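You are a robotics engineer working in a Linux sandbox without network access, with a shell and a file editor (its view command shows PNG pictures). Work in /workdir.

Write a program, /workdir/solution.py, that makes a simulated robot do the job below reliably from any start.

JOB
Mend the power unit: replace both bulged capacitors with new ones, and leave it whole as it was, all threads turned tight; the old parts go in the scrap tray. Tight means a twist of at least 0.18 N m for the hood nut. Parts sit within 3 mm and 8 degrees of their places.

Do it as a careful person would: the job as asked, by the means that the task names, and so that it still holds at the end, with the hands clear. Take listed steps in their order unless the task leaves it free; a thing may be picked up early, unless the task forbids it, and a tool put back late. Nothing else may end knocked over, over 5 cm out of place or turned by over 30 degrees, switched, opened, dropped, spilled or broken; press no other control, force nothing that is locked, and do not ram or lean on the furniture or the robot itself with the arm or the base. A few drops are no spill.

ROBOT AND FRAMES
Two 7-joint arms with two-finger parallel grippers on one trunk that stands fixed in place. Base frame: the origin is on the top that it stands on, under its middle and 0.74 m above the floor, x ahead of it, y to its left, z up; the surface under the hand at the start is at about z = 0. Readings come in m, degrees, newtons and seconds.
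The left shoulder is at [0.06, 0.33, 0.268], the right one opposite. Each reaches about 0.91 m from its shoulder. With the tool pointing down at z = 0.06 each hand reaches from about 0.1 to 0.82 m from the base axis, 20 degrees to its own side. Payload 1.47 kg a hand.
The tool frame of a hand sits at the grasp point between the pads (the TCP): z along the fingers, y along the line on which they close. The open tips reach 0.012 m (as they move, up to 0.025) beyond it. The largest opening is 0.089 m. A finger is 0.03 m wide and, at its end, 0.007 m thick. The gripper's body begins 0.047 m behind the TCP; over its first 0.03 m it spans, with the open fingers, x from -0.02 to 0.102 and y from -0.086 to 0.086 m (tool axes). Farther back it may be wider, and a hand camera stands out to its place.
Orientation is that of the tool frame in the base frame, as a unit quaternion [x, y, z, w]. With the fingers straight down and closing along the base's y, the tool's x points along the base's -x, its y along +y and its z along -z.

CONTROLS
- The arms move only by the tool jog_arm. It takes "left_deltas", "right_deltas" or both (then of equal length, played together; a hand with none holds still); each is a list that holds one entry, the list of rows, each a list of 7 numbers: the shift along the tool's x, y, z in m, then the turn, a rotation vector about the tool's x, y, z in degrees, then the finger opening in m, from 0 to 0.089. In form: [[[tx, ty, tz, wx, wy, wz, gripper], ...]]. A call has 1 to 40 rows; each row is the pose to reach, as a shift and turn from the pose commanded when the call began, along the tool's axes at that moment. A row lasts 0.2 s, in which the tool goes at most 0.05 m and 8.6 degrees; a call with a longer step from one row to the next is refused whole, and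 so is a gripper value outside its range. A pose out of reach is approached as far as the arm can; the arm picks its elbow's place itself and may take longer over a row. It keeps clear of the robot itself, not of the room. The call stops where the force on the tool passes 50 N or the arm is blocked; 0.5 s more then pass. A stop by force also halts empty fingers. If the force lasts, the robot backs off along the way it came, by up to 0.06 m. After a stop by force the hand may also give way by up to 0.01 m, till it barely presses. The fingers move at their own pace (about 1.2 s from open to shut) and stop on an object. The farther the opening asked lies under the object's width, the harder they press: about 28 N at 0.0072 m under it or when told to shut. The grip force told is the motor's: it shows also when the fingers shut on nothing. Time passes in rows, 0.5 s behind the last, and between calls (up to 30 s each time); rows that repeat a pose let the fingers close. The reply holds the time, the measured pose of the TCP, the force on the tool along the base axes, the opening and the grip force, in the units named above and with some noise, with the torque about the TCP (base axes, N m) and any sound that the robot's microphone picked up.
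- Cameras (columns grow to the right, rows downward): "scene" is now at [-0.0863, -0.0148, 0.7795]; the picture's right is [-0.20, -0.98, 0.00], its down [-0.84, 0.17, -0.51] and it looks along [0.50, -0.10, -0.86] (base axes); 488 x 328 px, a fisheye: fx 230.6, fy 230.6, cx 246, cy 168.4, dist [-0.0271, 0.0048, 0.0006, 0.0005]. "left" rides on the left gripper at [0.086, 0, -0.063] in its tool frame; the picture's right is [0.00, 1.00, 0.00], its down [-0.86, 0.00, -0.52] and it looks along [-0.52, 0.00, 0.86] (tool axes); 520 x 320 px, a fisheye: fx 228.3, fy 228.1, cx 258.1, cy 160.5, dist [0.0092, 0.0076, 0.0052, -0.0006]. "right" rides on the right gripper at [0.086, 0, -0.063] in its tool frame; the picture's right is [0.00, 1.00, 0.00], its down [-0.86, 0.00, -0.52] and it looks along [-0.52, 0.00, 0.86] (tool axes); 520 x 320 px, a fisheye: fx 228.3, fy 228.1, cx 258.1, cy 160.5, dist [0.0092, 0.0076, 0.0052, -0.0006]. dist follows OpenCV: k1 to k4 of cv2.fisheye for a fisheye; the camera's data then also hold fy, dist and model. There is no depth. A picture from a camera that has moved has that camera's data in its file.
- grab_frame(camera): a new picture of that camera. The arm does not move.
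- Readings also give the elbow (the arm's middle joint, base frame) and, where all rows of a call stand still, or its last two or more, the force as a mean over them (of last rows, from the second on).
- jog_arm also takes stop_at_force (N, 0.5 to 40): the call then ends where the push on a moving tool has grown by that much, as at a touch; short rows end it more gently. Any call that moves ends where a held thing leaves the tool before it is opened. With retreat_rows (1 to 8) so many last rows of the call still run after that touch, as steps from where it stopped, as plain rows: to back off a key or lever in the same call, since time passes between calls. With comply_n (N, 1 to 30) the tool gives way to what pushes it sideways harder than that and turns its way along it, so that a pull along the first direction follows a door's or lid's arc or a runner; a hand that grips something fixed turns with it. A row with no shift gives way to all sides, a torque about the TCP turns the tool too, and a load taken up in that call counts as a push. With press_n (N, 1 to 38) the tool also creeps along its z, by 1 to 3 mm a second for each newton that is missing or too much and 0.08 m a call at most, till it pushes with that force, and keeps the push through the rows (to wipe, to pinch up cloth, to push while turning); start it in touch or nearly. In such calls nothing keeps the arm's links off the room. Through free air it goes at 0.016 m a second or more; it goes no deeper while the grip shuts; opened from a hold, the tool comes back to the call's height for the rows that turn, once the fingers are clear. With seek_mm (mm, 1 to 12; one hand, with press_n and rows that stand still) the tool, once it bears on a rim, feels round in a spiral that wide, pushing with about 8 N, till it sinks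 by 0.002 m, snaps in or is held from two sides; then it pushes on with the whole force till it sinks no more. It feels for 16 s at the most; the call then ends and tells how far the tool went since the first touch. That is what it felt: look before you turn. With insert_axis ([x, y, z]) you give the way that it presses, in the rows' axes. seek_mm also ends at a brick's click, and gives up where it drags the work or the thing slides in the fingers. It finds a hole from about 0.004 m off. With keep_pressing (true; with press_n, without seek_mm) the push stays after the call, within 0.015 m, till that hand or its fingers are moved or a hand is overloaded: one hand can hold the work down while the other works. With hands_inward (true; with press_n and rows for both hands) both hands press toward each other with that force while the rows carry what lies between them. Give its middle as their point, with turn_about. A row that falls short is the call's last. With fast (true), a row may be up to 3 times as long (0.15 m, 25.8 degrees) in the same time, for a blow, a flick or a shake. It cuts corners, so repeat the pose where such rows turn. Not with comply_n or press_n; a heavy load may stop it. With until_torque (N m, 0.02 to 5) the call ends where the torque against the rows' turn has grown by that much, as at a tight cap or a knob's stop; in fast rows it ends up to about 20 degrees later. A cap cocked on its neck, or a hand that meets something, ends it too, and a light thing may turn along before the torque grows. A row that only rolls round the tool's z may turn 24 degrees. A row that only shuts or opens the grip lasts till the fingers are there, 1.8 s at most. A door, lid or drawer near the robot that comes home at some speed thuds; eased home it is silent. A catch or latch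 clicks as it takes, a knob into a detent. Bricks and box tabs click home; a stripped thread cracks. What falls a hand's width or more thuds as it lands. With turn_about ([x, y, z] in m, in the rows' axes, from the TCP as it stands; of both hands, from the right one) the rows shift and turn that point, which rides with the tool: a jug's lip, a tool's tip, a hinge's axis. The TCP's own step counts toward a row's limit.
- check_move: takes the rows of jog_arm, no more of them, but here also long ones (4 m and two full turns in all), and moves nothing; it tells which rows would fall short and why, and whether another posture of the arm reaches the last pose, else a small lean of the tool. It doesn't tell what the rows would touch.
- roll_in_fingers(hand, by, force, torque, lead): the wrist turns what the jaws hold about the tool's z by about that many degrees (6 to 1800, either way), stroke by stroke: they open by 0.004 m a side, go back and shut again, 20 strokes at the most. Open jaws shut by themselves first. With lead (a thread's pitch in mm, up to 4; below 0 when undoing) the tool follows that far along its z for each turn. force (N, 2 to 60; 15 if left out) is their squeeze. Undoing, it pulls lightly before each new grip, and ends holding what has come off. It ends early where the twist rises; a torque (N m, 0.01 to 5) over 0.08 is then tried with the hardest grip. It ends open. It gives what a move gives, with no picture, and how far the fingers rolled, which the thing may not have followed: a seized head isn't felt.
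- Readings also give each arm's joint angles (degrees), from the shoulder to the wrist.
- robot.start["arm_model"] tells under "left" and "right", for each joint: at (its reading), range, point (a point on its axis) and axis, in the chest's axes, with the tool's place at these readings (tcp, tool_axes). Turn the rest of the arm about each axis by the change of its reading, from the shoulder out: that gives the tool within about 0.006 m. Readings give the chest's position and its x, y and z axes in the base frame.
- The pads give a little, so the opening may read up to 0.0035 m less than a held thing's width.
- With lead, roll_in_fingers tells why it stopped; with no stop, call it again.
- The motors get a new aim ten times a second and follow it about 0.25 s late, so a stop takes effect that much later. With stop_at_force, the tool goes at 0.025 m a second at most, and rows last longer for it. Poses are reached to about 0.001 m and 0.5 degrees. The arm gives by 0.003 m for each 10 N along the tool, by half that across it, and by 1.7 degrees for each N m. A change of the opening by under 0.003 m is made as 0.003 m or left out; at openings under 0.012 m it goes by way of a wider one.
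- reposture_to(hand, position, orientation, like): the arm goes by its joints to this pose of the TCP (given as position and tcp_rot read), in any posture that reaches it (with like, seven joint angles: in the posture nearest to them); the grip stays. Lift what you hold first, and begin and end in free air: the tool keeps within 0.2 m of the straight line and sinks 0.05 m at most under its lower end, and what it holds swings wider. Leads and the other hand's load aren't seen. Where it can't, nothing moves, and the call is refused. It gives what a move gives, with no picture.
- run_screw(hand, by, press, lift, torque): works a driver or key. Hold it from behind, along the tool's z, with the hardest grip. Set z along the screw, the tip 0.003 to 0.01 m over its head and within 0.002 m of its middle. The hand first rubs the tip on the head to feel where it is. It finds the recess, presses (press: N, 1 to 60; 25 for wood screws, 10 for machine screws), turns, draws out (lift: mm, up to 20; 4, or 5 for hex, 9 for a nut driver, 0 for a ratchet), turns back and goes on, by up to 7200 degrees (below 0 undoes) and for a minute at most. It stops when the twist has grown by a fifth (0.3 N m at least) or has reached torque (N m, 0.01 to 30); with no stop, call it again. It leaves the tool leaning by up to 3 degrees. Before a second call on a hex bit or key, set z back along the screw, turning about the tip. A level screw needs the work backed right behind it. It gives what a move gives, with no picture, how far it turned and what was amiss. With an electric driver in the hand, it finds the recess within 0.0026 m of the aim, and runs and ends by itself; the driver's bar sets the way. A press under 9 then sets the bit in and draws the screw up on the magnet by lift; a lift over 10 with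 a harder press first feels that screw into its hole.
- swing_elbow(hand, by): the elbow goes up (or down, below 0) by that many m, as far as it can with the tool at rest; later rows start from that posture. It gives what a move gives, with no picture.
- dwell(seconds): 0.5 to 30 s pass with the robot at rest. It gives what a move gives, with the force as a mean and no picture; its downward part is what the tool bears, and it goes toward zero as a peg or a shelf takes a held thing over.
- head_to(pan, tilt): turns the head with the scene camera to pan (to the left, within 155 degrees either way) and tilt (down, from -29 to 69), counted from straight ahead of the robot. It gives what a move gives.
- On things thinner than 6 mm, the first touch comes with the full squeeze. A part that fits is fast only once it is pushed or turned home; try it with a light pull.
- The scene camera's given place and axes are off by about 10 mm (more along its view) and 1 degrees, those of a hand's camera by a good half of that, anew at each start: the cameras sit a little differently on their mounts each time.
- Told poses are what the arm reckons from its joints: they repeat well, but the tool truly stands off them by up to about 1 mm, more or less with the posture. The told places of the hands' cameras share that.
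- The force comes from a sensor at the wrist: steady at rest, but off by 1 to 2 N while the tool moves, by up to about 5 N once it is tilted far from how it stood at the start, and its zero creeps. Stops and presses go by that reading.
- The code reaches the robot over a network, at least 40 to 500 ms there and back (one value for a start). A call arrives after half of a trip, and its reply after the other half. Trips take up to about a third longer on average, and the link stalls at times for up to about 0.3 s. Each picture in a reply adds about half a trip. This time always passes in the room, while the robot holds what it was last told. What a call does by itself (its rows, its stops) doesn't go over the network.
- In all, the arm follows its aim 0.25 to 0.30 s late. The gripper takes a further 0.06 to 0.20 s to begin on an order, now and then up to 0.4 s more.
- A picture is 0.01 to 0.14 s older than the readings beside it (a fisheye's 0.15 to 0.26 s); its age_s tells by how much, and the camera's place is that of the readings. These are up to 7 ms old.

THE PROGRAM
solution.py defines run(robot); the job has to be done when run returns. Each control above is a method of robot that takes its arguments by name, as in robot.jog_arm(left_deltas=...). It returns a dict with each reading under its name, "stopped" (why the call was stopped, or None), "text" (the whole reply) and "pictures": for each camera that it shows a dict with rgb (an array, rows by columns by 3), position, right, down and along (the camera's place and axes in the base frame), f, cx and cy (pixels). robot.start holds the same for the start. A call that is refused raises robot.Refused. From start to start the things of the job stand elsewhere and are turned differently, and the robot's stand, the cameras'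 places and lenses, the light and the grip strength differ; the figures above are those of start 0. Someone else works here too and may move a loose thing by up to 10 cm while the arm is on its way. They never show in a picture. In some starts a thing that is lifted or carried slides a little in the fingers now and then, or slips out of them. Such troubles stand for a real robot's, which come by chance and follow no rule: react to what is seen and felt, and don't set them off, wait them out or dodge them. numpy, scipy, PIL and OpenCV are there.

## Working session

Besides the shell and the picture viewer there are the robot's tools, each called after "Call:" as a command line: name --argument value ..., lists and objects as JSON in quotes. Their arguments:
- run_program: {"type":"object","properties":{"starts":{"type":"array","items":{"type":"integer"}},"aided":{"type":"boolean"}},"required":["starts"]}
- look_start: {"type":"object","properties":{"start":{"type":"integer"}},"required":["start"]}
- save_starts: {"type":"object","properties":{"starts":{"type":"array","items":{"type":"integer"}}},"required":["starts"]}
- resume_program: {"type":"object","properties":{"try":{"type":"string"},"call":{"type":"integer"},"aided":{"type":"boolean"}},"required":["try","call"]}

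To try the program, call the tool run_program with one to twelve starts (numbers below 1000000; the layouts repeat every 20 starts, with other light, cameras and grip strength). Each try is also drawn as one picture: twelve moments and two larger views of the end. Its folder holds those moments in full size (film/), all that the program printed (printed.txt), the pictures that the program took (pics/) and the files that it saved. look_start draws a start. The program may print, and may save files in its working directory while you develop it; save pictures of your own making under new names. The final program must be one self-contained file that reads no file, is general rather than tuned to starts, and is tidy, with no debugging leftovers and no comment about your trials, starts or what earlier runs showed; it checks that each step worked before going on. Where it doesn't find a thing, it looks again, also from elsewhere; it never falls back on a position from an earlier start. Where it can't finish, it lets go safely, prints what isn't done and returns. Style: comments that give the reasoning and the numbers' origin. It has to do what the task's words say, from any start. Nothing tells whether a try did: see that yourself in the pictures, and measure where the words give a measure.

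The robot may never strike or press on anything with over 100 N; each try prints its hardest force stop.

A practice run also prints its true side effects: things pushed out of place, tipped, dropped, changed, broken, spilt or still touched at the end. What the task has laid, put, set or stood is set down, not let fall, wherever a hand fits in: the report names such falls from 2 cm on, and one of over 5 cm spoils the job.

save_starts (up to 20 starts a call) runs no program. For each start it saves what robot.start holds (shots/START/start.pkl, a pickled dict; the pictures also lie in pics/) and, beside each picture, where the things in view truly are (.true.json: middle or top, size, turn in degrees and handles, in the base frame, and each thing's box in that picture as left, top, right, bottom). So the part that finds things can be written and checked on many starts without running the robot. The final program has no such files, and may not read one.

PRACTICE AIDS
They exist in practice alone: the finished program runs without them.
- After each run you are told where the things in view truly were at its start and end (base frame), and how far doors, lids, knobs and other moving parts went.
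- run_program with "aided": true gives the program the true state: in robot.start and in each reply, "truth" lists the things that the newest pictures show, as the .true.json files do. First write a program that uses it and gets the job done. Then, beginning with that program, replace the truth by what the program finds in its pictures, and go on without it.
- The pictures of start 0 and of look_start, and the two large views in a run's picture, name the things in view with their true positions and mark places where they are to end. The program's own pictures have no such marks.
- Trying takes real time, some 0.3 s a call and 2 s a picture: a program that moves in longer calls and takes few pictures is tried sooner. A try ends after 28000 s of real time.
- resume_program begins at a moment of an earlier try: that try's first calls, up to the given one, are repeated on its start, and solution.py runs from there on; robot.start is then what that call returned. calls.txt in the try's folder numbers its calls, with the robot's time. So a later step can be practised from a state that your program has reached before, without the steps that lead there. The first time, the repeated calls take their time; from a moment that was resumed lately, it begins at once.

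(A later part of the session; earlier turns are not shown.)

```bash
cd /workdir && cat src/s4_hand.py src/hooks.py src/d_all.py; sed -n 1,330p src/s5_job.py
```

```text
# ---------------------------------------------------------------------------- room for the hand

# Something in the way, as an upright block: its level pose (with the height of its top) and size.
Block = namedtuple('Block', 'top half_x half_y')


def gripper_points(opening):
    """Points on the fingers, their links and the gripper's body, in the tool frame."""
    points = []
    for up in (0, 0.005, 0.010, 0.015, 0.025, 0.035, 0.045, 0.06):     # above the fingertips
        points += [[x, side * (opening / 2 + y), REACH_OF_TIPS - up] for side in (-1, 1)
                   for x in np.linspace(-0.015, 0.015, 7) for y in np.linspace(0, finger_thickness(up), 4)]
    wide = 0.0415 + opening / 2                                         # 0.086 when fully open
    points += [[x, y, -0.047] for x in np.linspace(-0.02, 0.102, 14) for y in np.linspace(-wide, wide, 14)]
    # Further back: the camera on one side, the motor's round housing on the other.
    points += [[x, y, z] for x in (0.11, -0.04) for y in np.linspace(-0.04, 0.04, 9) for z in (-0.077, -0.11, -0.15)]
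    return np.array(points)


def clearance(points, blocks):
    """The least distance of the points from the blocks; below zero if one is inside."""
    least = np.inf
    for block in blocks:
        local = block.top.local(points)
        beside = np.maximum(np.abs(local[:, 0]) - block.half_x, np.abs(local[:, 1]) - block.half_y)
        least = min(least, np.maximum(beside, local[:, 2]).min())
    return least


def cap_block(cap):
    """A capacitor with its pins, standing or lying."""
    flat = np.hypot(*cap.R[:2, 2])
    middle = cap([0, 0, -PIN_H / 2])
    top = cap.p[2] + abs(cap.R[2, 2]) * CAP_H / 2 + flat * CAP_R
    return Block(level(middle, top, heading(cap.R[:, 2])), max(CAP_R, flat * (CAP_H + PIN_H) / 2), CAP_R)


def tray_blocks(tray):
    return [Block(tray @ Pose([side * 0.046, 0, 0]), 0.002, 0.065) for side in (-1, 1)] + \
           [Block(tray @ Pose([0, side * 0.063, 0]), 0.048, 0.002) for side in (-1, 1)]


def unit_blocks(unit, sockets):
    """The open unit: base, heat sink with transformer, studs and the capacitors in it."""
    return [Block(unit @ Pose([0, 0, BOARD_Z - 0.002]), 0.069, 0.122), Block(unit @ Pose([0.044, 0, 0.06]), 0.015, 0.08)] + \
           [Block(unit @ Pose([0, y, STUD_Z]), 0.008, 0.008) for y in STUDS] + \
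           [Block(unit @ Pose([0, y, BOARD_Z + CAP_H]), CAP_R, CAP_R) for y in sockets]


def hood_blocks(hood):
    return [Block(hood, 0.063, 0.114), Block(hood @ Pose([0, 0, 0.020]), 0.008, 0.035)]


def stance_for(held, point, yaw, lean=None):
    """The stance at that yaw which has a held part's origin at point; without a lean, upright."""
    if lean is None:
        lean = np.degrees(np.arctan2(held.R[0, 2], -held.R[2, 2]))
        lean = lean if abs(lean) > 0.7 else 0.0
    return Stance(point - tool_pose(Stance(np.zeros(3), yaw, lean))(held.p), yaw, lean)


def yaw_in_hand(held):
    """By how much the upright part's yaw exceeds the tool's."""
    return (tool_pose(stance_for(held, np.zeros(3), 0.0)) @ held).yaw


def side_grasps(cap, yaw, lean, shifts):
    """(stance, opening) pairs that take a lying capacitor across its body, the roomiest first.

    The lowest corner of the fingertips stays 1.5 mm above what the capacitor lies on."""
    tool = tool_pose(Stance(np.zeros(3), yaw, lean)).R
    floor = cap.p[2] - CAP_R * np.hypot(*cap.R[:2, 2]) - abs(cap.R[2, 2]) * CAP_H / 2
    lowest = floor + 0.0015 - REACH_OF_TIPS * tool[2, 2] + 0.015 * abs(tool[2, 0])
    for opening, aside in ((0.037, 0), (0.034, 0.0025), (0.034, -0.0025), (0.029, 0)):
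        for shift in shifts:
            middle = cap([0, 0, shift]) + aside * tool[:, 1]
            depth = max((middle[2] - lowest) / tool[2, 2], 0.013)
            yield Stance(middle - depth * tool[:, 2], yaw, lean), opening


def roomiest(grasps, blocks):
    """The first grasp with 3 mm of room, else the one with the most: (room, stance, opening)."""
    rated = [(min(clearance(tool_pose(stance)(gripper_points(opening)), blocks), 0.003), stance, opening)
             for stance, opening in grasps]
    return max(rated, key=lambda grasp: grasp[0], default=(-np.inf, None, None))


# ---------------------------------------------------------------------------- DEV HOOKS
import sys, pickle, base64, zlib, traceback, time
np.set_printoptions(suppress=True, linewidth=250, precision=2)
def _f(x):
    if isinstance(x, (float, np.floating)): return f'{x:.4g}' if abs(x) < 0.1 else f'{x:.2f}'
    if isinstance(x, dict): return '{' + ', '.join(f'{k}: {_f(v)}' for k, v in x.items()) + '}'
    if isinstance(x, (list, tuple)): return '(' + ', '.join(_f(v) for v in x) + ')'
    return str(x)
class Spy:
    def __init__(s, robot, n0=0):
        s._r, s.start, s.Refused, s.n, s.t, s.truth, s.seen = robot, robot.start, robot.Refused, n0, 0, None, {}
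    def __getattr__(s, name):
        def call(**kw):
            r = getattr(s._r, name)(**kw); s.n += 1
            s.t = r.get('time_s', s.t)
            assert s.t < CAP_T, 'time cap'
            if r.get('truth'): s.truth = r['truth']
            side = 'right' if 'right_deltas' in kw else 'left'
            opt = {k: v for k, v in kw.items() if not k.endswith('deltas')}
            extra = [l for l in r['text'].split('\n') if not l.startswith(('left_', 'right_', 'time_s', 'chest', 'head pan', 'stopped', 'taken', 'truth'))]
            if name == 'check_move': print(f'  [{s.n}] check', r['text'][:150].replace('\n', ' '))
            elif name == 'grab_frame': print(f'  [{s.n}] t={s.t} pic')
            else:
                R = Rotation.from_quat(r[side + '_tcp_rot']).as_matrix()
                rows = len(kw[side + '_deltas'][0]) if side + '_deltas' in kw else ''
                print(f"  [{s.n}] t={s.t} {side[0]}{rows} {opt or ''} p={np.round(np.array(r[side+'_position'])*1000,1)} yaw={heading(R[:,1])-90:.1f} lean={np.degrees(np.arctan2(R[2,0],-R[2,2])):.1f} F={r[side+'_contact_force']} Tz={r[side+'_wrist_torque'][2]} w={r[side+'_gripper_width']} q={np.round(r[side+'_joint angles']).astype(int)} {'STOP ' + str(r['stopped'])[:90] if r['stopped'] else ''}", *[e[:160] for e in extra])
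            sys.stdout.flush()
            return r
        return call
Job.note = lambda self, *w: print('*', *[_f(x) for x in w])
_look, _views = Job.look, []
def _spied_look(self):
    v = _look(self)
    _views.append(dict(n=self.robot.n, tool=(v.tool.p, v.tool.R), mount=(self.mount.p, self.mount.R), truth=self.robot.truth,
                       unit=self.unit and (self.unit.p, self.unit.R), w=self.arm.width))
    pickle.dump(_views, open('views.pkl', 'wb'))
    return v
Job.look = _spied_look
def _pack(x):
    if isinstance(x, Pose): return ('@P', x.p.tolist(), x.R.tolist())
    if isinstance(x, Stance): return ('@S', x.p.tolist(), float(x.yaw), float(x.lean))
    if isinstance(x, np.ndarray): return ('@A', x.tolist())
    if isinstance(x, np.generic): return x.item()
    if isinstance(x, dict): return {k: _pack(v) for k, v in x.items()}
    if isinstance(x, list): return [_pack(v) for v in x]
    return x
def _unpack(x):
    if isinstance(x, tuple) and x and x[0] == '@P': return Pose(x[1], np.array(x[2]))
    if isinstance(x, tuple) and x and x[0] == '@S': return Stance(np.array(x[1]), x[2], x[3])
    if isinstance(x, tuple) and x and x[0] == '@A': return np.array(x[1])
    if isinstance(x, dict): return {k: _unpack(v) for k, v in x.items()}
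    if isinstance(x, list): return [_unpack(v) for v in x]
    return x
def checkpoint(job, k):
    st = dict(step=k, n=job.robot.n, job=_pack({a: b for a, b in job.__dict__.items() if a not in ('robot', 'arm')}),
              arm=_pack({a: getattr(job.arm, a) for a in ('aim', 'opening', 'holding')}))
    open('states.txt', 'a').write(repr(st) + '\n')
def restore(robot, st):
    job = Job.__new__(Job); job.robot = robot; job.arm = Arm(robot, 'left')
    job.__dict__.update(_unpack(st['job'])); job.arm.__dict__.update(_unpack(st['arm']))
    return job
STATE, TRIES, CAP_T = None, 3, 1400
def dev_run(robot, body):
    out = sys.stdout; sys.stdout = open('log.txt', 'w'); msg = 'END ok'
    print('*', __import__('os').getcwd())
    spy = Spy(robot, STATE['n'] if STATE else 0)
    try:
        body(restore(spy, STATE) if STATE else Job(spy))
    except Exception as e:
        traceback.print_exc(file=sys.stdout); msg = f'END {type(e).__name__} {e}'[:200]
    print(msg, spy.t); sys.stdout.close(); sys.stdout = out
    print(msg, spy.t, [l.strip()[:70] for l in open('log.txt') if l[0] not in ' *=ETD<\n'][:6])
START = int(__import__('os').getcwd().split('start')[-1]) if 'start' in __import__('os').getcwd() else -1
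def do_steps(job, which=range(99)):
    for k, (name, step, *args) in enumerate(job.steps()):
        if k not in which or STATE and k < STATE['step']: continue
        print('==', k, name, job.robot.t); checkpoint(job, k)
        job.attempt(step, *args, tries=TRIES)
    checkpoint(job, 99)
def run(robot): dev_run(robot, do_steps)
# ---------------------------------------------------------------------------- the job

# A part that is looked for.  height: of its top over what it lies on; step: between the yaws
# that a search tries.  If it comes off the unit, also seat: its top's pose there; above: of the
# grasp point over its top; width: between the shut fingers; opening: of the fingers as they come
# down round it; rest: where it waits, on the free left of the mat; room: half size needed there;
# aside: of the grasp point towards the camera, so that the picture takes in the part's near end.
Part = namedtuple('Part', 'name shape height step seat above width opening rest room aside', defaults=[None] * 6 + [0.0])
NUTS = [Part(name, NUT, NUT_H, 180, Pose([0, stud, HOOD_Z + NUT_H]), 0.0145, 2 * NUT_R, 0.040, (x, 0.296), (0.022, 0.022))
        for name, stud, x in zip(('left nut', 'right nut'), STUDS, (-0.055, 0.045))]
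HOOD_PART = Part('hood', HOOD, HOOD_H, 3, Pose([0, 0, HOOD_Z]), 0.028, 0.016, 0.040, (-0.005, 0.205), (0.066, 0.117))
BAR_PART = Part('clamp bar', BAR, BAR_H, 2, Pose([0, 0, BAR_Z]), 0.0187, 0.016, 0.032, (-0.005, 0.336), (0.016, 0.11), 0.018)
TRAY_PART = Part('tray', TRAY, TRAY_Z - MAT_Z, 5)
HOLDER_PART = Part('holder', HOLDER, HOLDER_Z - MAT_Z, 5)

TRAVEL_Z = 0.135                 # keeps the fingertips 13 mm over the handle, the highest thing
THREAD = 0.006                   # length over which a nut engages
SEATED = 0.0025                  # a load this near its seat's height is home
STROKE = 270.0                   # of the wrist, when it turns a nut
TIGHT = 0.24                     # N m read at the wrist: the 0.18 asked for, and thrice the reading's noise
LEANING_YAWS = (150, 135, 120, 105)          # leaning far, the hand must point away from the trunk
CAP_ABOVE = 0.022                # grasp point over a standing capacitor's middle
LYING_TURNS = [lying(towards, roll) for towards in range(0, 180, 10) for roll in (0, 25, -25, 55, -55, 90, -90, 180)]
STANDING_TURNS = [turn('z', yaw) for yaw in range(0, 360, 15)]


def stands(cap):
    return abs(cap.R[2, 2]) > 0.7


def at_rest(nut):
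    """A nut that is let go ends on its rim or flat; from above, either face looks like its top."""
    if stands(nut):
        return level(nut.p, nut.p[2] + DISC_H * (nut.R[2, 2] < 0), nut.yaw)
    return Pose(nut.p, lying(heading(nut.R[:, 2])))


class Job:
    def __init__(self, robot):
        self.robot, self.arm = robot, Arm(robot, 'left')
        self.told_mount = self.arm.pose.inverse() @ camera_pose(robot.start['pictures']['left'])
        self.mount, self.offset = self.told_mount, Pose()
        self.unit = None         # level pose at table height; y runs along the row of sockets
        self.site = None         # where the unit first stood; the mat and the leaflet go by this
        self.hood_seat = HOOD_PART.seat                                 # in the unit's frame
        self.filled, self.bulged = set(SOCKETS), []
        self.tray = self.holder = None
        self.scrapped = 0.0      # share of the tray's floor that was covered at the last count
        self.loose = {}          # last known pose of each part that is off its seat, by name
        self.load = self.held = None                                    # name, and pose in the tool's frame
        self.haven = None        # (point, yaw) where the load can be put back

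    # ------------------------------------------------------------------------ looking

    def view_of(self, picture):
        tool = self.offset.inverse() @ camera_pose(picture) @ self.told_mount.inverse()
        return View(picture, tool, self.mount, self.arm.width)

    def look(self):
        return self.view_of(self.robot.grab_frame(camera='left')['pictures']['left'])

    def travel(self, goal, opening=None, over=TRAVEL_Z, exact=False):
        """Up, across at a safe height, and down to the goal."""
        here, route = self.arm.aim, []
        if here.p[2] < over - 0.002:
            route.append(here._replace(p=at_height(here.p, over)))
        across = [at_height(end.p, max(over, end.p[2])) for end in (here, goal)]
        if self.site and apart(*across) > 0.12:
            # The leaflet stands 0.14 m behind the unit's middle: stay in front of it.
            for end, stance in zip(across, (here, goal)):
                if self.site.local(end)[0] > 0.07:
                    route.append(stance._replace(p=self.site([0.05, *self.site.local(end)[1:]])))
        route.append(goal._replace(p=across[1]))
        if goal.p[2] > over - 0.012:
            self.arm.go(*route, goal, opening=opening, exact=exact)
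        else:
            self.arm.go(*route, opening=opening)
            self.arm.descend(goal, exact)

    def look_at(self, point, yaw=None, z=TRAVEL_Z, size=0.0):
        """A picture with the point nearly under the camera, clear of the fingers and their shade.

        The picture ends just behind the camera, so a thing of some size is put further forward."""
        yaw = self.side_yaw(point) if yaw is None else yaw
        height = z + 0.063 - point[2]
        ahead = turn('z', yaw) @ [0.086 - max(0.22 * height, size - 0.2 * height), 0, 0]
        self.travel(Stance(self.within_reach(at_height(point, z) + ahead), yaw))
        return self.look()

    def side_yaw(self, point):
        """Camera towards the robot's right, as for all work in the unit, or as near that as it goes."""
        return self.arm.easy_yaw(point, self.site.yaw + 90, spread=120)

    def within_reach(self, point):
        """The nearest place where the left hand can point straight down, short of the leaflet."""
        x, y, z = self.site.local(point)
        if x > 0.08 and abs(y) < 0.33:
            point = self.site([0.08, y, z])
        out = (point - self.arm.shoulder) * [1, 1, 0]
        return point + out * (np.clip(np.linalg.norm(out), 0.23, 0.68) / np.linalg.norm(out) - 1)

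    def places_round(self, near):
        """Where to look for a thing that is not just where it was expected, the nearest first."""
        grid = [self.site([x, y, near[2]]) for x in (-0.02, -0.16) for y in np.arange(-0.45, 0.46, 0.15)]
        places = [near + self.site.R @ [0, y, 0] for y in (0, -0.1, 0.1)] + sorted(grid, key=lambda p: apart(p, near))
        return [place for place in places if apart(self.within_reach(place), place) < 0.1]

    def over_unit(self, point, margin=0.006):
        return np.all(np.abs(self.unit.local(point)[:2]) < np.add([0.069, 0.122], margin))

    def floors(self, point, margin):
        """Heights that a thing within margin of the point can rest on."""
        x, y, _ = self.site.local(point)
        heights = [MAT_Z] + [0.0] * int(x < -0.19 + margin or abs(y) > 0.36 - margin)
        if self.over_unit(point, margin):
            heights += [BOARD_Z, BOARD_Z + CAP_H] if HOOD_PART.name in self.loose else [HOOD_Z]
        return heights

    def known_pose(self, part):
        return self.loose.get(part.name) or self.unit @ part.seat

    def locate(self, part, expected):
        """Finds a part where it is expected, else round there; returns its pose and a close view."""
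        twins = [self.known_pose(nut) for nut in NUTS if part.shape is NUT and nut is not part]

        def wanted(match, quality):
            return match.quality > quality and all(apart(match.pose.p, twin.p) > 0.02 for twin in twins)

        def confirm(guess):
            view = self.look_at(guess.p, z=max(TRAVEL_Z, guess.p[2] + 0.09), size=part.shape.size)
            match = refine(view, part.shape, guess)
            if match.quality < 0.85:                                    # it may lie askew on something
                match = preferring(match, fit([view], part.shape, match.pose, rise=0.01, tilt=8))
            self.note('locate', part.name, match.quality, match.pose.p * 1000, match.pose.yaw)
            if wanted(match, 0.7 if stands(guess) else 0.62):
                return match.pose @ Pose(R=turn('z', 180 * round(wrap(expected.yaw - match.pose.yaw) / 180))), view

        found = confirm(at_rest(expected) if part.shape is NUT else expected)
        turns = [turn('z', yaw) for yaw in range(0, 180, part.step)]
        turns += [lying(towards) for towards in range(0, 360, 15) if part.shape is NUT]
        for place in [] if found else self.places_round(expected.p):
            view = self.look_at(place, z=0.18, size=0.08)
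            guesses = [fit([view], part.shape, match.pose, tilt=0 if stands(match.pose) else 5) for floor in self.floors(place, 0.15)
                       for match in scan(view, part.shape, at_height(place, floor + part.height), 0.15, turns)[:3]]
            for match in sorted((match for match in guesses if wanted(match, 0.5)), key=lambda match: -match.quality)[:2]:
                found = found or confirm(match.pose)
            if found:
                break
        if not found:
            raise Trouble(f'the {part.name} is not to be found')
        return found

    def locate_tray(self):
        """The first guess, here and for the holder, is its usual place on the mat."""
        pose, view = self.locate(TRAY_PART, self.tray or self.site @ Pose([0, -0.28, TRAY_Z]))
        self.tray = level(pose.p, pose.p[2], pose.yaw)
        return view

    def locate_holder(self):
        pose, view = self.locate(HOLDER_PART, self.holder or self.site @ Pose([-0.08, -0.225, HOLDER_Z]))
        self.holder = level(pose.p, min(self.floors(pose.p, 0.02), key=lambda z: abs(z + HOLDER_PART.height - pose.p[2]))
                            + HOLDER_PART.height, pose.yaw)
        return view

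    def blocks(self):
        blocks = unit_blocks(self.unit, self.filled) + (tray_blocks(self.tray) if self.tray else [])
        blocks += [] if HOOD_PART.name in self.loose else hood_blocks(self.unit @ self.hood_seat)
        return blocks + ([Block(self.holder, 0.018, 0.053)] if self.holder else [])

    def note(self, *words):
        pass

    # ------------------------------------------------------------------------ the unit

    def find_unit(self):
        """Finds the hood, and from it both the unit and the true seat of the camera."""
        turns = [turn('z', yaw) for yaw in range(-90, 90, 3)]
        for y in (0.12, 0.28, -0.04):
            self.travel(Stance(np.array([0.36, y, 0.27]), 180.0))
            view = self.look()
            # Uncalibrated, the camera's height is off by enough to matter to the vents' spacing.
            rough = [scan(view, HOOD, np.array([0.37, y, HOOD_Z + rise]), 0.16, turns)[0] for rise in (-0.01, 0, 0.01)]
            match = best_of(fit([view], HOOD, guess.pose, rise=0.02, tilt=3) for guess in rough)
            self.note('hood', match.quality, match.pose.p * 1000, match.pose.yaw)
            if match.quality > 0.65:
                break
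        else:
            raise Trouble('the unit is not to be found')
        hood = level(match.pose.p, HOOD_Z, wrap(match.pose.yaw, 180))
        pictures, tools = [], []
        for x, y, yaw in ((0, 0, 255), (-0.03, 0.05, 180), (-0.03, -0.05, 180), (-0.04, 0, 90), (0.04, 0, 90)):
            self.travel(Stance(hood([x, y, 0.095]), hood.yaw + yaw))
            pictures.append(self.look().lens)
            tools.append(self.arm.pose)
        self.told_mount, self.offset = told_seat(tools, [camera_pose(picture) for picture in pictures])
        mount, hood, misfit = calibrate([self.view_of(picture) for picture in pictures], self.told_mount, hood)
        self.note('told', self.told_mount.p * 1000, self.offset.p * 1000)
        self.note('calibrated', misfit, hood.p * 1000, hood.yaw, (mount.p - self.mount.p) * 1000)
        if misfit > 0.7:                                                # pixels; 0.2 to 0.4 is usual
            raise Trouble('the views of the hood do not agree')
        self.mount = mount
        self.unit = self.site = level(hood.p, 0, hood.yaw)

    def unit_face(self):
        """What shows of the unit just now, and where that is in the unit's frame."""
        return (BASE, Pose([0, 0, BASE_Z])) if HOOD_PART.name in self.loose else (HOOD, self.hood_seat)

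    def sight_unit(self):
        """Measures the unit anew, wherever within 0.12 m it now stands."""
        shape, seat = self.unit_face()
        for rise in (0.13, 0.17, 0.13):
            face = self.unit @ seat
            view = self.look_at(face.p, 90 + self.unit.yaw, face.p[2] + rise, shape.size)
            match = refine(view, shape, face)
            self.note('sight', match.quality, (match.pose.p - face.p) * 1000, match.pose.yaw - face.yaw)
            if match.quality < 0.6:
                turns = [face.R @ turn('z', yaw) for yaw in range(-45, 46, 3)]
                match = best_of(fit([view], shape, guess.pose) for guess in search(view, shape, face.p, 0.12, turns))
            if match.quality > 0.45:
                self.unit = match.pose @ seat.inverse()
                if match.quality > 0.55 and apart(match.pose.p, face.p) < 0.015:
                    return
        raise Trouble('the unit is not where it was')

    def check_unit(self, view):
        """Makes sure from a close view that the unit has not been moved, and follows a small shift."""
        shape, seat = self.unit_face()
        face = self.unit @ seat
        match = fit([view], shape, face, spin=2)
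        shift = apart(match.pose.p, face.p)
        self.note('unit', match.quality, (match.pose.p - face.p) * 1000, match.pose.yaw - face.yaw)
        if match.quality < 0.25 or shift > 0.0025:
            raise Moved('the unit has moved')
        if match.quality > 0.5 and shift > 0.001:                       # less is within the view's error
            self.unit = match.pose @ seat.inverse()

    # ------------------------------------------------------------------------ taking and laying down

    def grip(self, name, pose, stance, width):
        """Down from above with open fingers, and shut; the width tells whether the part is there."""
        arm = self.arm
        if arm.feel(stance, 7) and arm.pose.p[2] > stance.p[2] + 0.004:
            raise Trouble('the fingers met something on the way down')
        arm.fingers(0)
        if not -0.004 < arm.width - width < 0.003:
            raise Trouble(f'the fingers closed on {arm.width:.3f} m instead of {width:.3f} m')
        arm.holding, self.load, self.haven = width, name, None
        self.held = arm.pose.inverse() @ pose
        self.held.p[1] = 0                                              # the closing fingers centre it

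    def recheck(self, shape, view):
        """Finds the load in a picture: it may have slid or swung between the fingers.

        One view hardly tells a level shift from a slide down the fingers.  The grip is sure to
        about a millimetre, so more than that is taken for a slide."""
        was = view.tool @ self.held
        shifted = fit([view], shape, was)
        slid = best_of(fit([view], shape, Pose(was.p - [0, 0, by], was.R), shift=0.0001, rise=0.003, tilt=3)
                       for by in np.arange(-0.002, 0.009, 0.002))
        match = preferring(shifted, slid) if apart(shifted.pose.p, was.p) < 0.0015 else preferring(slid, shifted)
        now, free = (view.tool.inverse() @ m.pose for m in (shifted, slid))
        self.note('held', shifted.quality, now.p * 1000, yaw_in_hand(now), 'was', self.held.p * 1000, yaw_in_hand(self.held),
                  'free', slid.quality, free.p * 1000, free.R[:2, 2] * 57.3, 'SLID' * (match is slid))
        if match.quality < (0.55 if shape is HOOD else 0.4):            # vents one step out still half match
            raise Trouble(f'the {self.load} does not sit in the fingers as it should')
        self.held = view.tool.inverse() @ match.pose

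    def grip_yaw(self, part, pose):
        """Across a long part; round a flat nut, wherever the fingers have room."""
        arm = self.arm
        if part.shape is not NUT:
            return arm.easy_yaw(pose.p, pose.yaw + 90, 180)
        if not stands(pose):                                            # so that a lean will bring its top up
            yaw = heading(pose.R[:, 2]) + 180
            return arm.easy_yaw(pose.p, yaw, 360 if abs(wrap(yaw - arm.middle_yaw(pose.p))) < WRIST_RANGE else 180)
        yaws = [arm.easy_yaw(pose.p, self.side_yaw(pose.p) + more) for more in (0, 90, -90, 180, 45, -45)]
        return roomiest([(Stance(pose.p + [0, 0, part.above], yaw), part.opening) for yaw in yaws], self.blocks())[1].yaw

    def pick(self, part, pose, view):
        """Takes hold of a located part from above."""
        def grasp(pose, yaw):
            return Stance(pose.p + turn('z', yaw) @ [-part.aside, 0, part.above], yaw)

        yaw = self.grip_yaw(part, pose)
        self.travel(raised(grasp(pose, yaw), 0.04), part.opening)
        close = self.look()
        match = preferring(fit([view, close], part.shape, pose), triangulate([view, close], part.shape, pose))
        self.note('pick', part.name, match.quality, match.pose.p * 1000, match.pose.yaw, match.pose.R[:, 2])
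        # Someone may have moved it since the last picture.
        if fit([close], part.shape, match.pose).quality < 0.4 or match.quality < 0.5:
            raise Trouble(f'the {part.name} is no longer where it was seen')
        stance = grasp(match.pose, yaw if part.shape is NUT else yaw + wrap(match.pose.yaw - pose.yaw))
        self.arm.go(raised(stance, 0.025), exact=True)
        self.grip(part.name, match.pose, stance, part.width)
        self.note('gripped', self.held.p * 1000)

    def lower(self, stance, depth=0.004):
        """Lowers the load till it rests, at most depth under the stance; returns how much too high."""
        self.arm.feel(raised(stance, -depth), 3.5, stride=0.002)
        return self.arm.pose.p[2] - stance.p[2]

    def release(self, opening, rise=0.05):
        """Opens the fingers and lifts them clear; returns where the load was left."""
        pose = self.arm.pose @ self.held
        self.load = None
        self.arm.fingers(opening)
        self.arm.go(raised(self.arm.aim, rise))
        return pose

    def lean_down(self, stances, blocks, opening):
        """Sets the load down at the first of the stances that the hand has room and reach for."""
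        arm = self.arm
        for stance in stances:
            route = [Stance(at_height(stance.p, TRAVEL_Z), stance.yaw), raised(stance, 0.07)]
            if clearance(tool_pose(stance)(gripper_points(opening)), blocks) > 0.001 and arm.reaches(*route, stance):
                self.travel(route[0])
                arm.go(route[1])
                arm.descend(raised(stance, 0.012), exact=True)
                self.note('stood', stance.yaw, self.lower(stance), arm.force)
                pose = self.release(opening, 0.07)
                arm.go(route[0])
                return pose
        raise Trouble(f'there is no room to set the {self.load} down')

    def let_go(self):
        """After trouble: sets the load down, where it came from if it can, and lifts the hand clear."""
        arm = self.arm
        try:
            if arm.holding and self.haven and not arm.lift(max(arm.aim.p[2] + 0.005, 0.185)):
                self.travel(raised(stance_for(self.held, *self.haven), 0.014), over=0.185)
```

```bash
cd /workdir && sed -n 330,640p src/s5_job.py
```

```text
                self.travel(raised(stance_for(self.held, *self.haven), 0.014), over=0.185)
            if arm.holding:
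                arm.feel(arm.aim._replace(p=at_height(arm.aim.p, 0.02)), 4, stride=0.003)
        except Trouble as trouble:
            print(f'setting down: {trouble}')
        if self.load:
            self.loose[self.load], self.load = arm.pose @ self.held, None
        if arm.opening == 0:
            arm.fingers(min(arm.width + 0.010, 0.089))
        if arm.aim.p[2] < TRAVEL_Z:
            arm.go(arm.aim._replace(p=at_height(arm.aim.p, TRAVEL_Z)))
        if arm.aim.lean:
            arm.go(arm.aim._replace(lean=0.0))

    def free_spot(self, wish, half_x, half_y):
        """The bare place nearest to wish (a level pose on the mat) with room for a rectangle."""
        steps = sorted(((x, y) for x in np.arange(-0.09, 0.061, 0.015) for y in np.arange(-0.09, 0.091, 0.015)),
                       key=lambda step: np.hypot(*step))
        for yaw in (90, 180):
            view = self.look_at(wish.p, self.site.yaw + yaw, 0.22)
            for x, y in steps:
                spot = Pose(wish.p + self.site.R @ [x, y, 0], wish.R)
                if apart(self.within_reach(spot.p), spot.p) < 0.001 and plain(view, spot, half_x, half_y) \
                        and clearance(spot(rectangle(half_x, half_y, 0)), self.blocks()) > 0:
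                    return spot
        raise Trouble('there is no room to lay a part down')

    # ------------------------------------------------------------------------ nuts, hood and bar

    def seated(self, part, pose):
        """A nut counts as soon as it is on its stud."""
        offset = self.unit.local(pose.p) - part.seat.p
        if part.shape is NUT:
            return np.hypot(*offset[:2]) < 0.005
        return np.linalg.norm(offset) < 0.003 and abs(wrap(pose.yaw - self.unit.yaw, 180)) < 2

    def take_off(self, part):
        """Moves a part from the unit to a bare place on the mat, turned across the unit's row."""
        arm = self.arm
        rest = self.site @ level(part.rest, MAT_Z, 90)
        if part.name in self.loose:
            # It fell.  It may stay if it lies flat beside the unit; a nut, out of the hood's way.
            pose = self.loose[part.name] = self.locate(part, self.loose[part.name])[0]
            if not self.over_unit(pose.p) and pose.p[2] < MAT_Z + part.height + 0.004 \
                    and (part.shape is not NUT or apart(pose.p, rest.p) < 0.03):
                return
        spot = self.free_spot(rest, *part.room)
        pose = self.known_pose(part)
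        if part.shape is NUT and self.seated(part, pose):
            self.unscrew(part)
        else:
            self.pick(part, *self.locate(part, pose))
        clear = STUD_Z + 0.004 + part.height + part.above
        if arm.lift(max(clear, arm.aim.p[2] + 0.005)):
            raise Trouble(f'the {part.name} does not come off')
        if part.shape is NUT:                                           # whichever way up it is
            stance = Stance(spot.p + [0, 0, part.height + part.above], self.side_yaw(spot.p), arm.aim.lean)
        else:
            stance = stance_for(self.held, spot.p + [0, 0, part.height], arm.easy_yaw(spot.p, spot.yaw - yaw_in_hand(self.held)))
        self.travel(raised(stance, 0.014), over=max(TRAVEL_Z, clear + 0.01))
        self.note('laid', part.name, self.lower(stance, MAT_Z + 0.004))
        self.loose[part.name] = self.release(part.opening)

    def seat_stance(self, shape, seat):
        """Where the hand is when its load sits on the seat, which is given in the unit's frame."""
        goal = self.unit @ seat
        yaw = self.side_yaw(goal.p) if shape is NUT else self.arm.easy_yaw(goal.p, goal.yaw - yaw_in_hand(self.held))
        return stance_for(self.held, goal.p, yaw)

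    def mate(self, shape, seat, entry, force):
        """Brings the load down on pins or studs, aiming by a new picture at each try.

        entry: how far above its seat it first meets them; force: what may be used on it."""
        arm = self.arm
        for _ in range(4):
            arm.go(raised(self.seat_stance(shape, seat), entry + 0.006))
            view = self.look()
            self.recheck(shape, view)
            if shape is not HOOD:                                       # the hood hides the unit
                self.check_unit(view)
            stance = self.seat_stance(shape, seat)
            arm.go(raised(stance, entry + 0.003), exact=True)
            if self.push_home(stance, force):
                return
            if arm.lift(stance.p[2] + entry + 0.006):
                break
        raise Trouble(f'the {self.load} does not go in')

    def push_home(self, stance, force):
        """Down till the load is stopped; then a yielding push lets chamfers guide it.

        If it does not sink even so, it bears on a rim, and feels round for the hole."""
        arm = self.arm
        touch = self.lower(stance)
        self.note('touch', (arm.pose.p - stance.p) * 1000, arm.force)
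        for first in (True, False):
            left = arm.pose.p[2] - stance.p[2]
            if left > SEATED and (first or left < touch - 0.005):
                arm.press(force, 2.0, comply_n=1)
                self.note('pushed', (arm.pose.p - stance.p) * 1000, arm.force)
            elif left > SEATED:
                arm.press(force, 0.4, seek_mm=3)
                self.note('sought', (arm.pose.p - stance.p) * 1000, arm.force)
        return arm.pose.p[2] - stance.p[2] < SEATED

    def upside_down(self):
        """Whether the flat nut in the fingers has its collar up."""
        view = self.look()
        collar = collar_shows(view, fit([view], NUT, view.tool @ self.held).pose)
        self.note('collar', collar)
        return collar > 1.3                                             # 0.4 to 0.8 without, 2.5 with

    def tip_over(self, nut):
        """Turns the held nut by nearly a quarter, from its face to its rim or from there upright.

        At a lean of 72 degrees and 22 mm up, the fingertips and the motor just clear the mat."""
        arm = self.arm
        if stands(arm.pose @ self.held):                                # 72 degrees would not do: start from -10
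            pose = self.loose[nut.name] = self.release(nut.opening, 0.025)
            stance = Stance(pose.p + turn('z', arm.aim.yaw) @ [-0.005, 0, 0.0185], arm.aim.yaw, -10.0)
            arm.go(raised(stance, 0.025), exact=True)
            self.grip(nut.name, pose @ Pose([0, 0, -DISC_H], turn('x', 180)), stance, nut.width)
        arm.go(arm.aim._replace(p=at_height(arm.aim.p, TRAVEL_Z)))
        spot = self.free_spot(self.site @ level([-0.14, -0.1], MAT_Z, 0), 0.04, 0.04)
        stances = [stance_for(self.held, spot.p, arm.easy_yaw(spot.p, yaw), 72.0) for yaw in LEANING_YAWS]
        stances = [stance._replace(p=at_height(stance.p, MAT_Z + 0.022)) for stance in stances]
        self.loose[nut.name] = self.lean_down(stances, self.blocks(), 0.036)

    def take_upright(self, part):
        """Picks a loose part up, the right way up; returns False if it is on its seat already."""
        for _ in range(7):
            pose, view = self.locate(part, self.loose[part.name])
            self.loose[part.name] = pose
            if self.seated(part, pose):
                return False
            self.pick(part, pose, view)
            if part.shape is not NUT or stands(pose) and not self.upside_down():
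                self.haven = pose.p, self.arm.aim.yaw
                return True
            self.tip_over(part)
        raise Trouble(f'the {part.name} cannot be turned upright')

    def put_back(self, part):
        """Sets a part on the studs again, the same way round as it was."""
        if part.shape is not NUT and self.over_unit(self.loose[part.name].p):
            if self.is_back(part):
                return
            self.take_off(part)
        self.sight_unit()
        if self.take_upright(part):
            # A loose nut comes to rest on the start of the thread.
            seat = part.seat @ Pose([0, 0, THREAD * (part.shape is NUT)])
            entry = STUD_Z + part.height - seat.p[2]
            above = raised(self.seat_stance(part.shape, seat), entry + 0.014)
            self.travel(above, over=max(above.p[2], TRAVEL_Z + 0.005))
            self.mate(part.shape, seat, entry, 6)
            self.loose[part.name] = self.release(part.opening, 0.04)
        if not self.is_back(part):
            raise Trouble(f'the {part.name} is not in its place')

    def is_back(self, part):
        """Looks where the part is; if on its seat, it no longer counts as loose."""
        pose, _ = self.locate(part, self.loose[part.name])
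        self.note('back', part.name, (self.unit.local(pose.p) - part.seat.p) * 1000, wrap(pose.yaw - self.unit.yaw, 180))
        self.loose[part.name] = pose
        if not self.seated(part, pose):
            return False
        del self.loose[part.name]
        if part is HOOD_PART:
            self.hood_seat = self.unit.inverse() @ level(pose.p, HOOD_Z, self.unit.yaw + wrap(pose.yaw - self.unit.yaw, 180))
        return True

    def straddle(self, nut):
        """Brings the open fingers down round the nut on its stud; returns the grasp point."""
        arm = self.arm
        above = self.unit(nut.seat.p) + [0, 0, 0.045]
        self.travel(Stance(above, self.side_yaw(above)), nut.opening)
        self.check_unit(self.look())
        stance = Stance(self.unit(nut.seat.p) + [0, 0, nut.above], arm.aim.yaw)
        arm.go(raised(stance, 0.024), exact=True)
        if arm.feel(stance, 7):
            raise Trouble('the fingers met something on the way down')
        return stance.p

    def wind_up(self, point, way):
        """Rows that open, roll back and shut on the nut, and the stance where the stroke ends.

        way is 1 to undo and -1 to do up; the stroke follows the thread's lead."""
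        arm = self.arm
        start = Stance(point, arm.middle_yaw(point) - way * STROKE / 2)
        end = Stance(point + [0, 0, way * STROKE / 360 * PITCH], start.yaw + way * STROKE)
        arm.holding = None
        return [(arm.aim, 0.034)] + arm.line(arm.aim, start, 0.034) + [(start, 0)], end

    def unscrew(self, nut):
        """Turns the nut off stroke by stroke, till a light pull finds it free; ends holding it."""
        arm = self.arm
        point = self.straddle(nut)
        for stroke in range(14):
            risen = stroke * STROKE / 360 * PITCH
            rows, end = self.wind_up(point + [0, 0, min(risen, THREAD - 0.0005)], 1)
            if arm.play(rows + arm.line(rows[-1][0], end, 0)) or abs(arm.width - nut.width) > 0.004:
                raise Trouble('the nut is not in the fingers')
            if risen > THREAD - PITCH:
                arm.holding, self.load, self.haven = nut.width, nut.name, None
                self.held = Pose([0, 0, nut.above], np.diag([-1.0, 1.0, -1.0]))
                if not arm.feel(raised(end, 0.006), 5, stride=0.0015):
                    return
        raise Trouble('the nut does not come free')

    def run_down(self, nut):
        """Turns the nut on stroke by stroke; returns whether it came tight."""
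        arm = self.arm
        point = self.straddle(nut) + [0, 0, 0.001]
        zero = arm.torque[2]
        for stroke in range(14):
            rows, end = self.wind_up(point, -1)
            if arm.play(rows) or abs(arm.width - nut.width) > 0.004:
                raise Trouble('the nut is not in the fingers')
            stopped = arm.play(arm.line(arm.aim, end, 0), until_torque=0.1)
            self.note('stroke', stroke, arm.aim.yaw - end.yaw, arm.force, arm.torque)
            if stopped and arm.aim.yaw - end.yaw > 30:
                # A stop lets the wrist spring back, so the twist is read in small steps without
                # one.  It grows by 0.02 N m a degree, and the fingers slip at about 0.5 N m.
                twists = [0]
                while len(twists) < 13 and max(twists) < TIGHT + 0.06:
                    arm.play([(arm.aim._replace(yaw=arm.aim.yaw - 3), 0)] * 3)
                    twists.append(arm.torque[2] - zero)
                self.note('twists', zero, twists)
                if max(twists) > TIGHT:
                    return True
        return False

    def tighten(self, nut):
        """A crossed thread is tight too, so the fingertips then feel whether the nut is down."""
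        arm = self.arm
        if nut.name in self.loose:
            self.put_back(nut)
        tight = self.run_down(nut)
        down = arm.aim._replace(p=at_height(arm.aim.p, HOOD_Z + NUT_H + REACH_OF_TIPS))
        arm.fingers(nut.opening)
        arm.go(raised(down, 0.010))
        arm.fingers(0.014)
        proud = self.lower(down)
        self.note('proud', proud * 1000)
        arm.go(raised(down, 0.025))
        if not tight or proud > THREAD / 2:
            self.take_off(nut)
            raise Trouble(f'the {nut.name} did not run true on its thread')

    # ------------------------------------------------------------------------ loose capacitors

    def cap_in(self, views, point, reach):
        """The capacitor that best explains the views near the point, with its top the right way."""
        floors = [floor for floor in self.floors(point, 0.02) if floor <= BOARD_Z]
        states = [(floor + CAP_R, LYING_TURNS) for floor in floors if floor] + [(HOLDER_Z + CAP_H / 2, STANDING_TURNS)]
        match = best_of(fit(views, CAP, search(view, CAP, at_height(point, z), reach, turns)[0].pose, rise=0.006, tilt=8)
                        for z, turns in states for view in views)
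        cap = match.pose
        if stands(cap):
            return match
        # One end may lie up on something.
        across = np.cross(cap.R[:, 2], [0, 0, 1])
        tipped = [Rotation.from_rotvec(across * angle, degrees=True).as_matrix() @ cap.R for angle in (-14, 14)]
        match = best_of([match] + [fit(views, CAP, search(view, CAP, at_height(cap.p, MAT_Z + CAP_R + 0.005), 0.008, [R])[0].pose,
                                       rise=0.006, tilt=8) for R in tipped for view in views])
        cap = match.pose
        self.note('free', match.quality, cap.p * 1000, cap.R[:, 2])
        if abs(cap.R[2, 2]) < np.sin(np.radians(10)):
            # A smaller slope cannot be told from above, and nothing here is thin enough to cause it.
            floor = min(floors + [HOLDER_Z], key=lambda floor: abs(floor + CAP_R - cap.p[2]))
            cap = fit(views, CAP, Pose(at_height(cap.p, floor + CAP_R), lying(heading(cap.R[:, 2]), -heading(cap.R[2])))).pose
        ends = [pins_show(views, cap, end) for end in (-1, 1)]
        self.note('pins', ends)
        if ends[1] > ends[0]:
            cap = fit(views, CAP, cap @ Pose(R=turn('x', 180))).pose
        return match._replace(pose=cap)

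    def cap_guesses(self, view, place):
        """What might be loose capacitors in a view, the likeliest first."""
        rough = [lying(towards, roll) for towards in range(0, 180, 15) for roll in (0, 60, -60, 180)]
        states = [(MAT_Z + CAP_R, rough), (HOLDER_Z + CAP_H / 2, STANDING_TURNS[::3])]
        states += [(BOARD_Z + CAP_R, rough)] * int(self.fell_in_unit())
        guesses = [fit([view], CAP, match.pose, rise=0.003, tilt=5) for z, turns in states
                   for match in [match for match in scan(view, CAP, at_height(place, z), 0.15, turns)
                                 if self.could_be_loose(view, match.pose)][:6]]
        found = []
        for match in sorted(guesses, key=lambda match: -match.evidence):
            if match.quality > 0.45 and all(apart(match.pose.p, other.pose.p) > 0.022 for other in found):
                found.append(match)
        return found

    def fell_in_unit(self):
        return 'capacitor' in self.loose and self.over_unit(self.loose['capacitor'].p, 0.05)

    def could_be_loose(self, view, cap):
        """Leaves out the unit's own parts, the tray's contents, the leaflet and the dark fingers."""
        sight = view.tool.local(cap.p) - self.mount.p
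        in_tray = np.all(np.abs(self.tray.local(cap.p)[:2]) < [0.046, 0.063])
        own = any(apart(cap.p, self.unit([0, y, 0])) < 0.018 for y in self.filled) if self.fell_in_unit() else self.over_unit(cap.p)
        return not own and not in_tray and -sight[0] < 0.72 * sight[2] and self.site.local(cap.p)[0] < 0.13

    def is_bulged(self, cap):
        """Looks at the top of a loose capacitor, from beyond that end."""
        point = at_height(cap.p + 0.045 * cap.R[:, 2], TRAVEL_Z)
        self.travel(Stance(self.within_reach(point), self.arm.easy_yaw(point, heading(cap.R[:, 2]) + 180)))
        return stained([self.look()], cap) > 0.2

    def loose_caps(self, bulged):
        """Looks further and further round; yields each find with a close view of it."""
        self.locate_tray()
```

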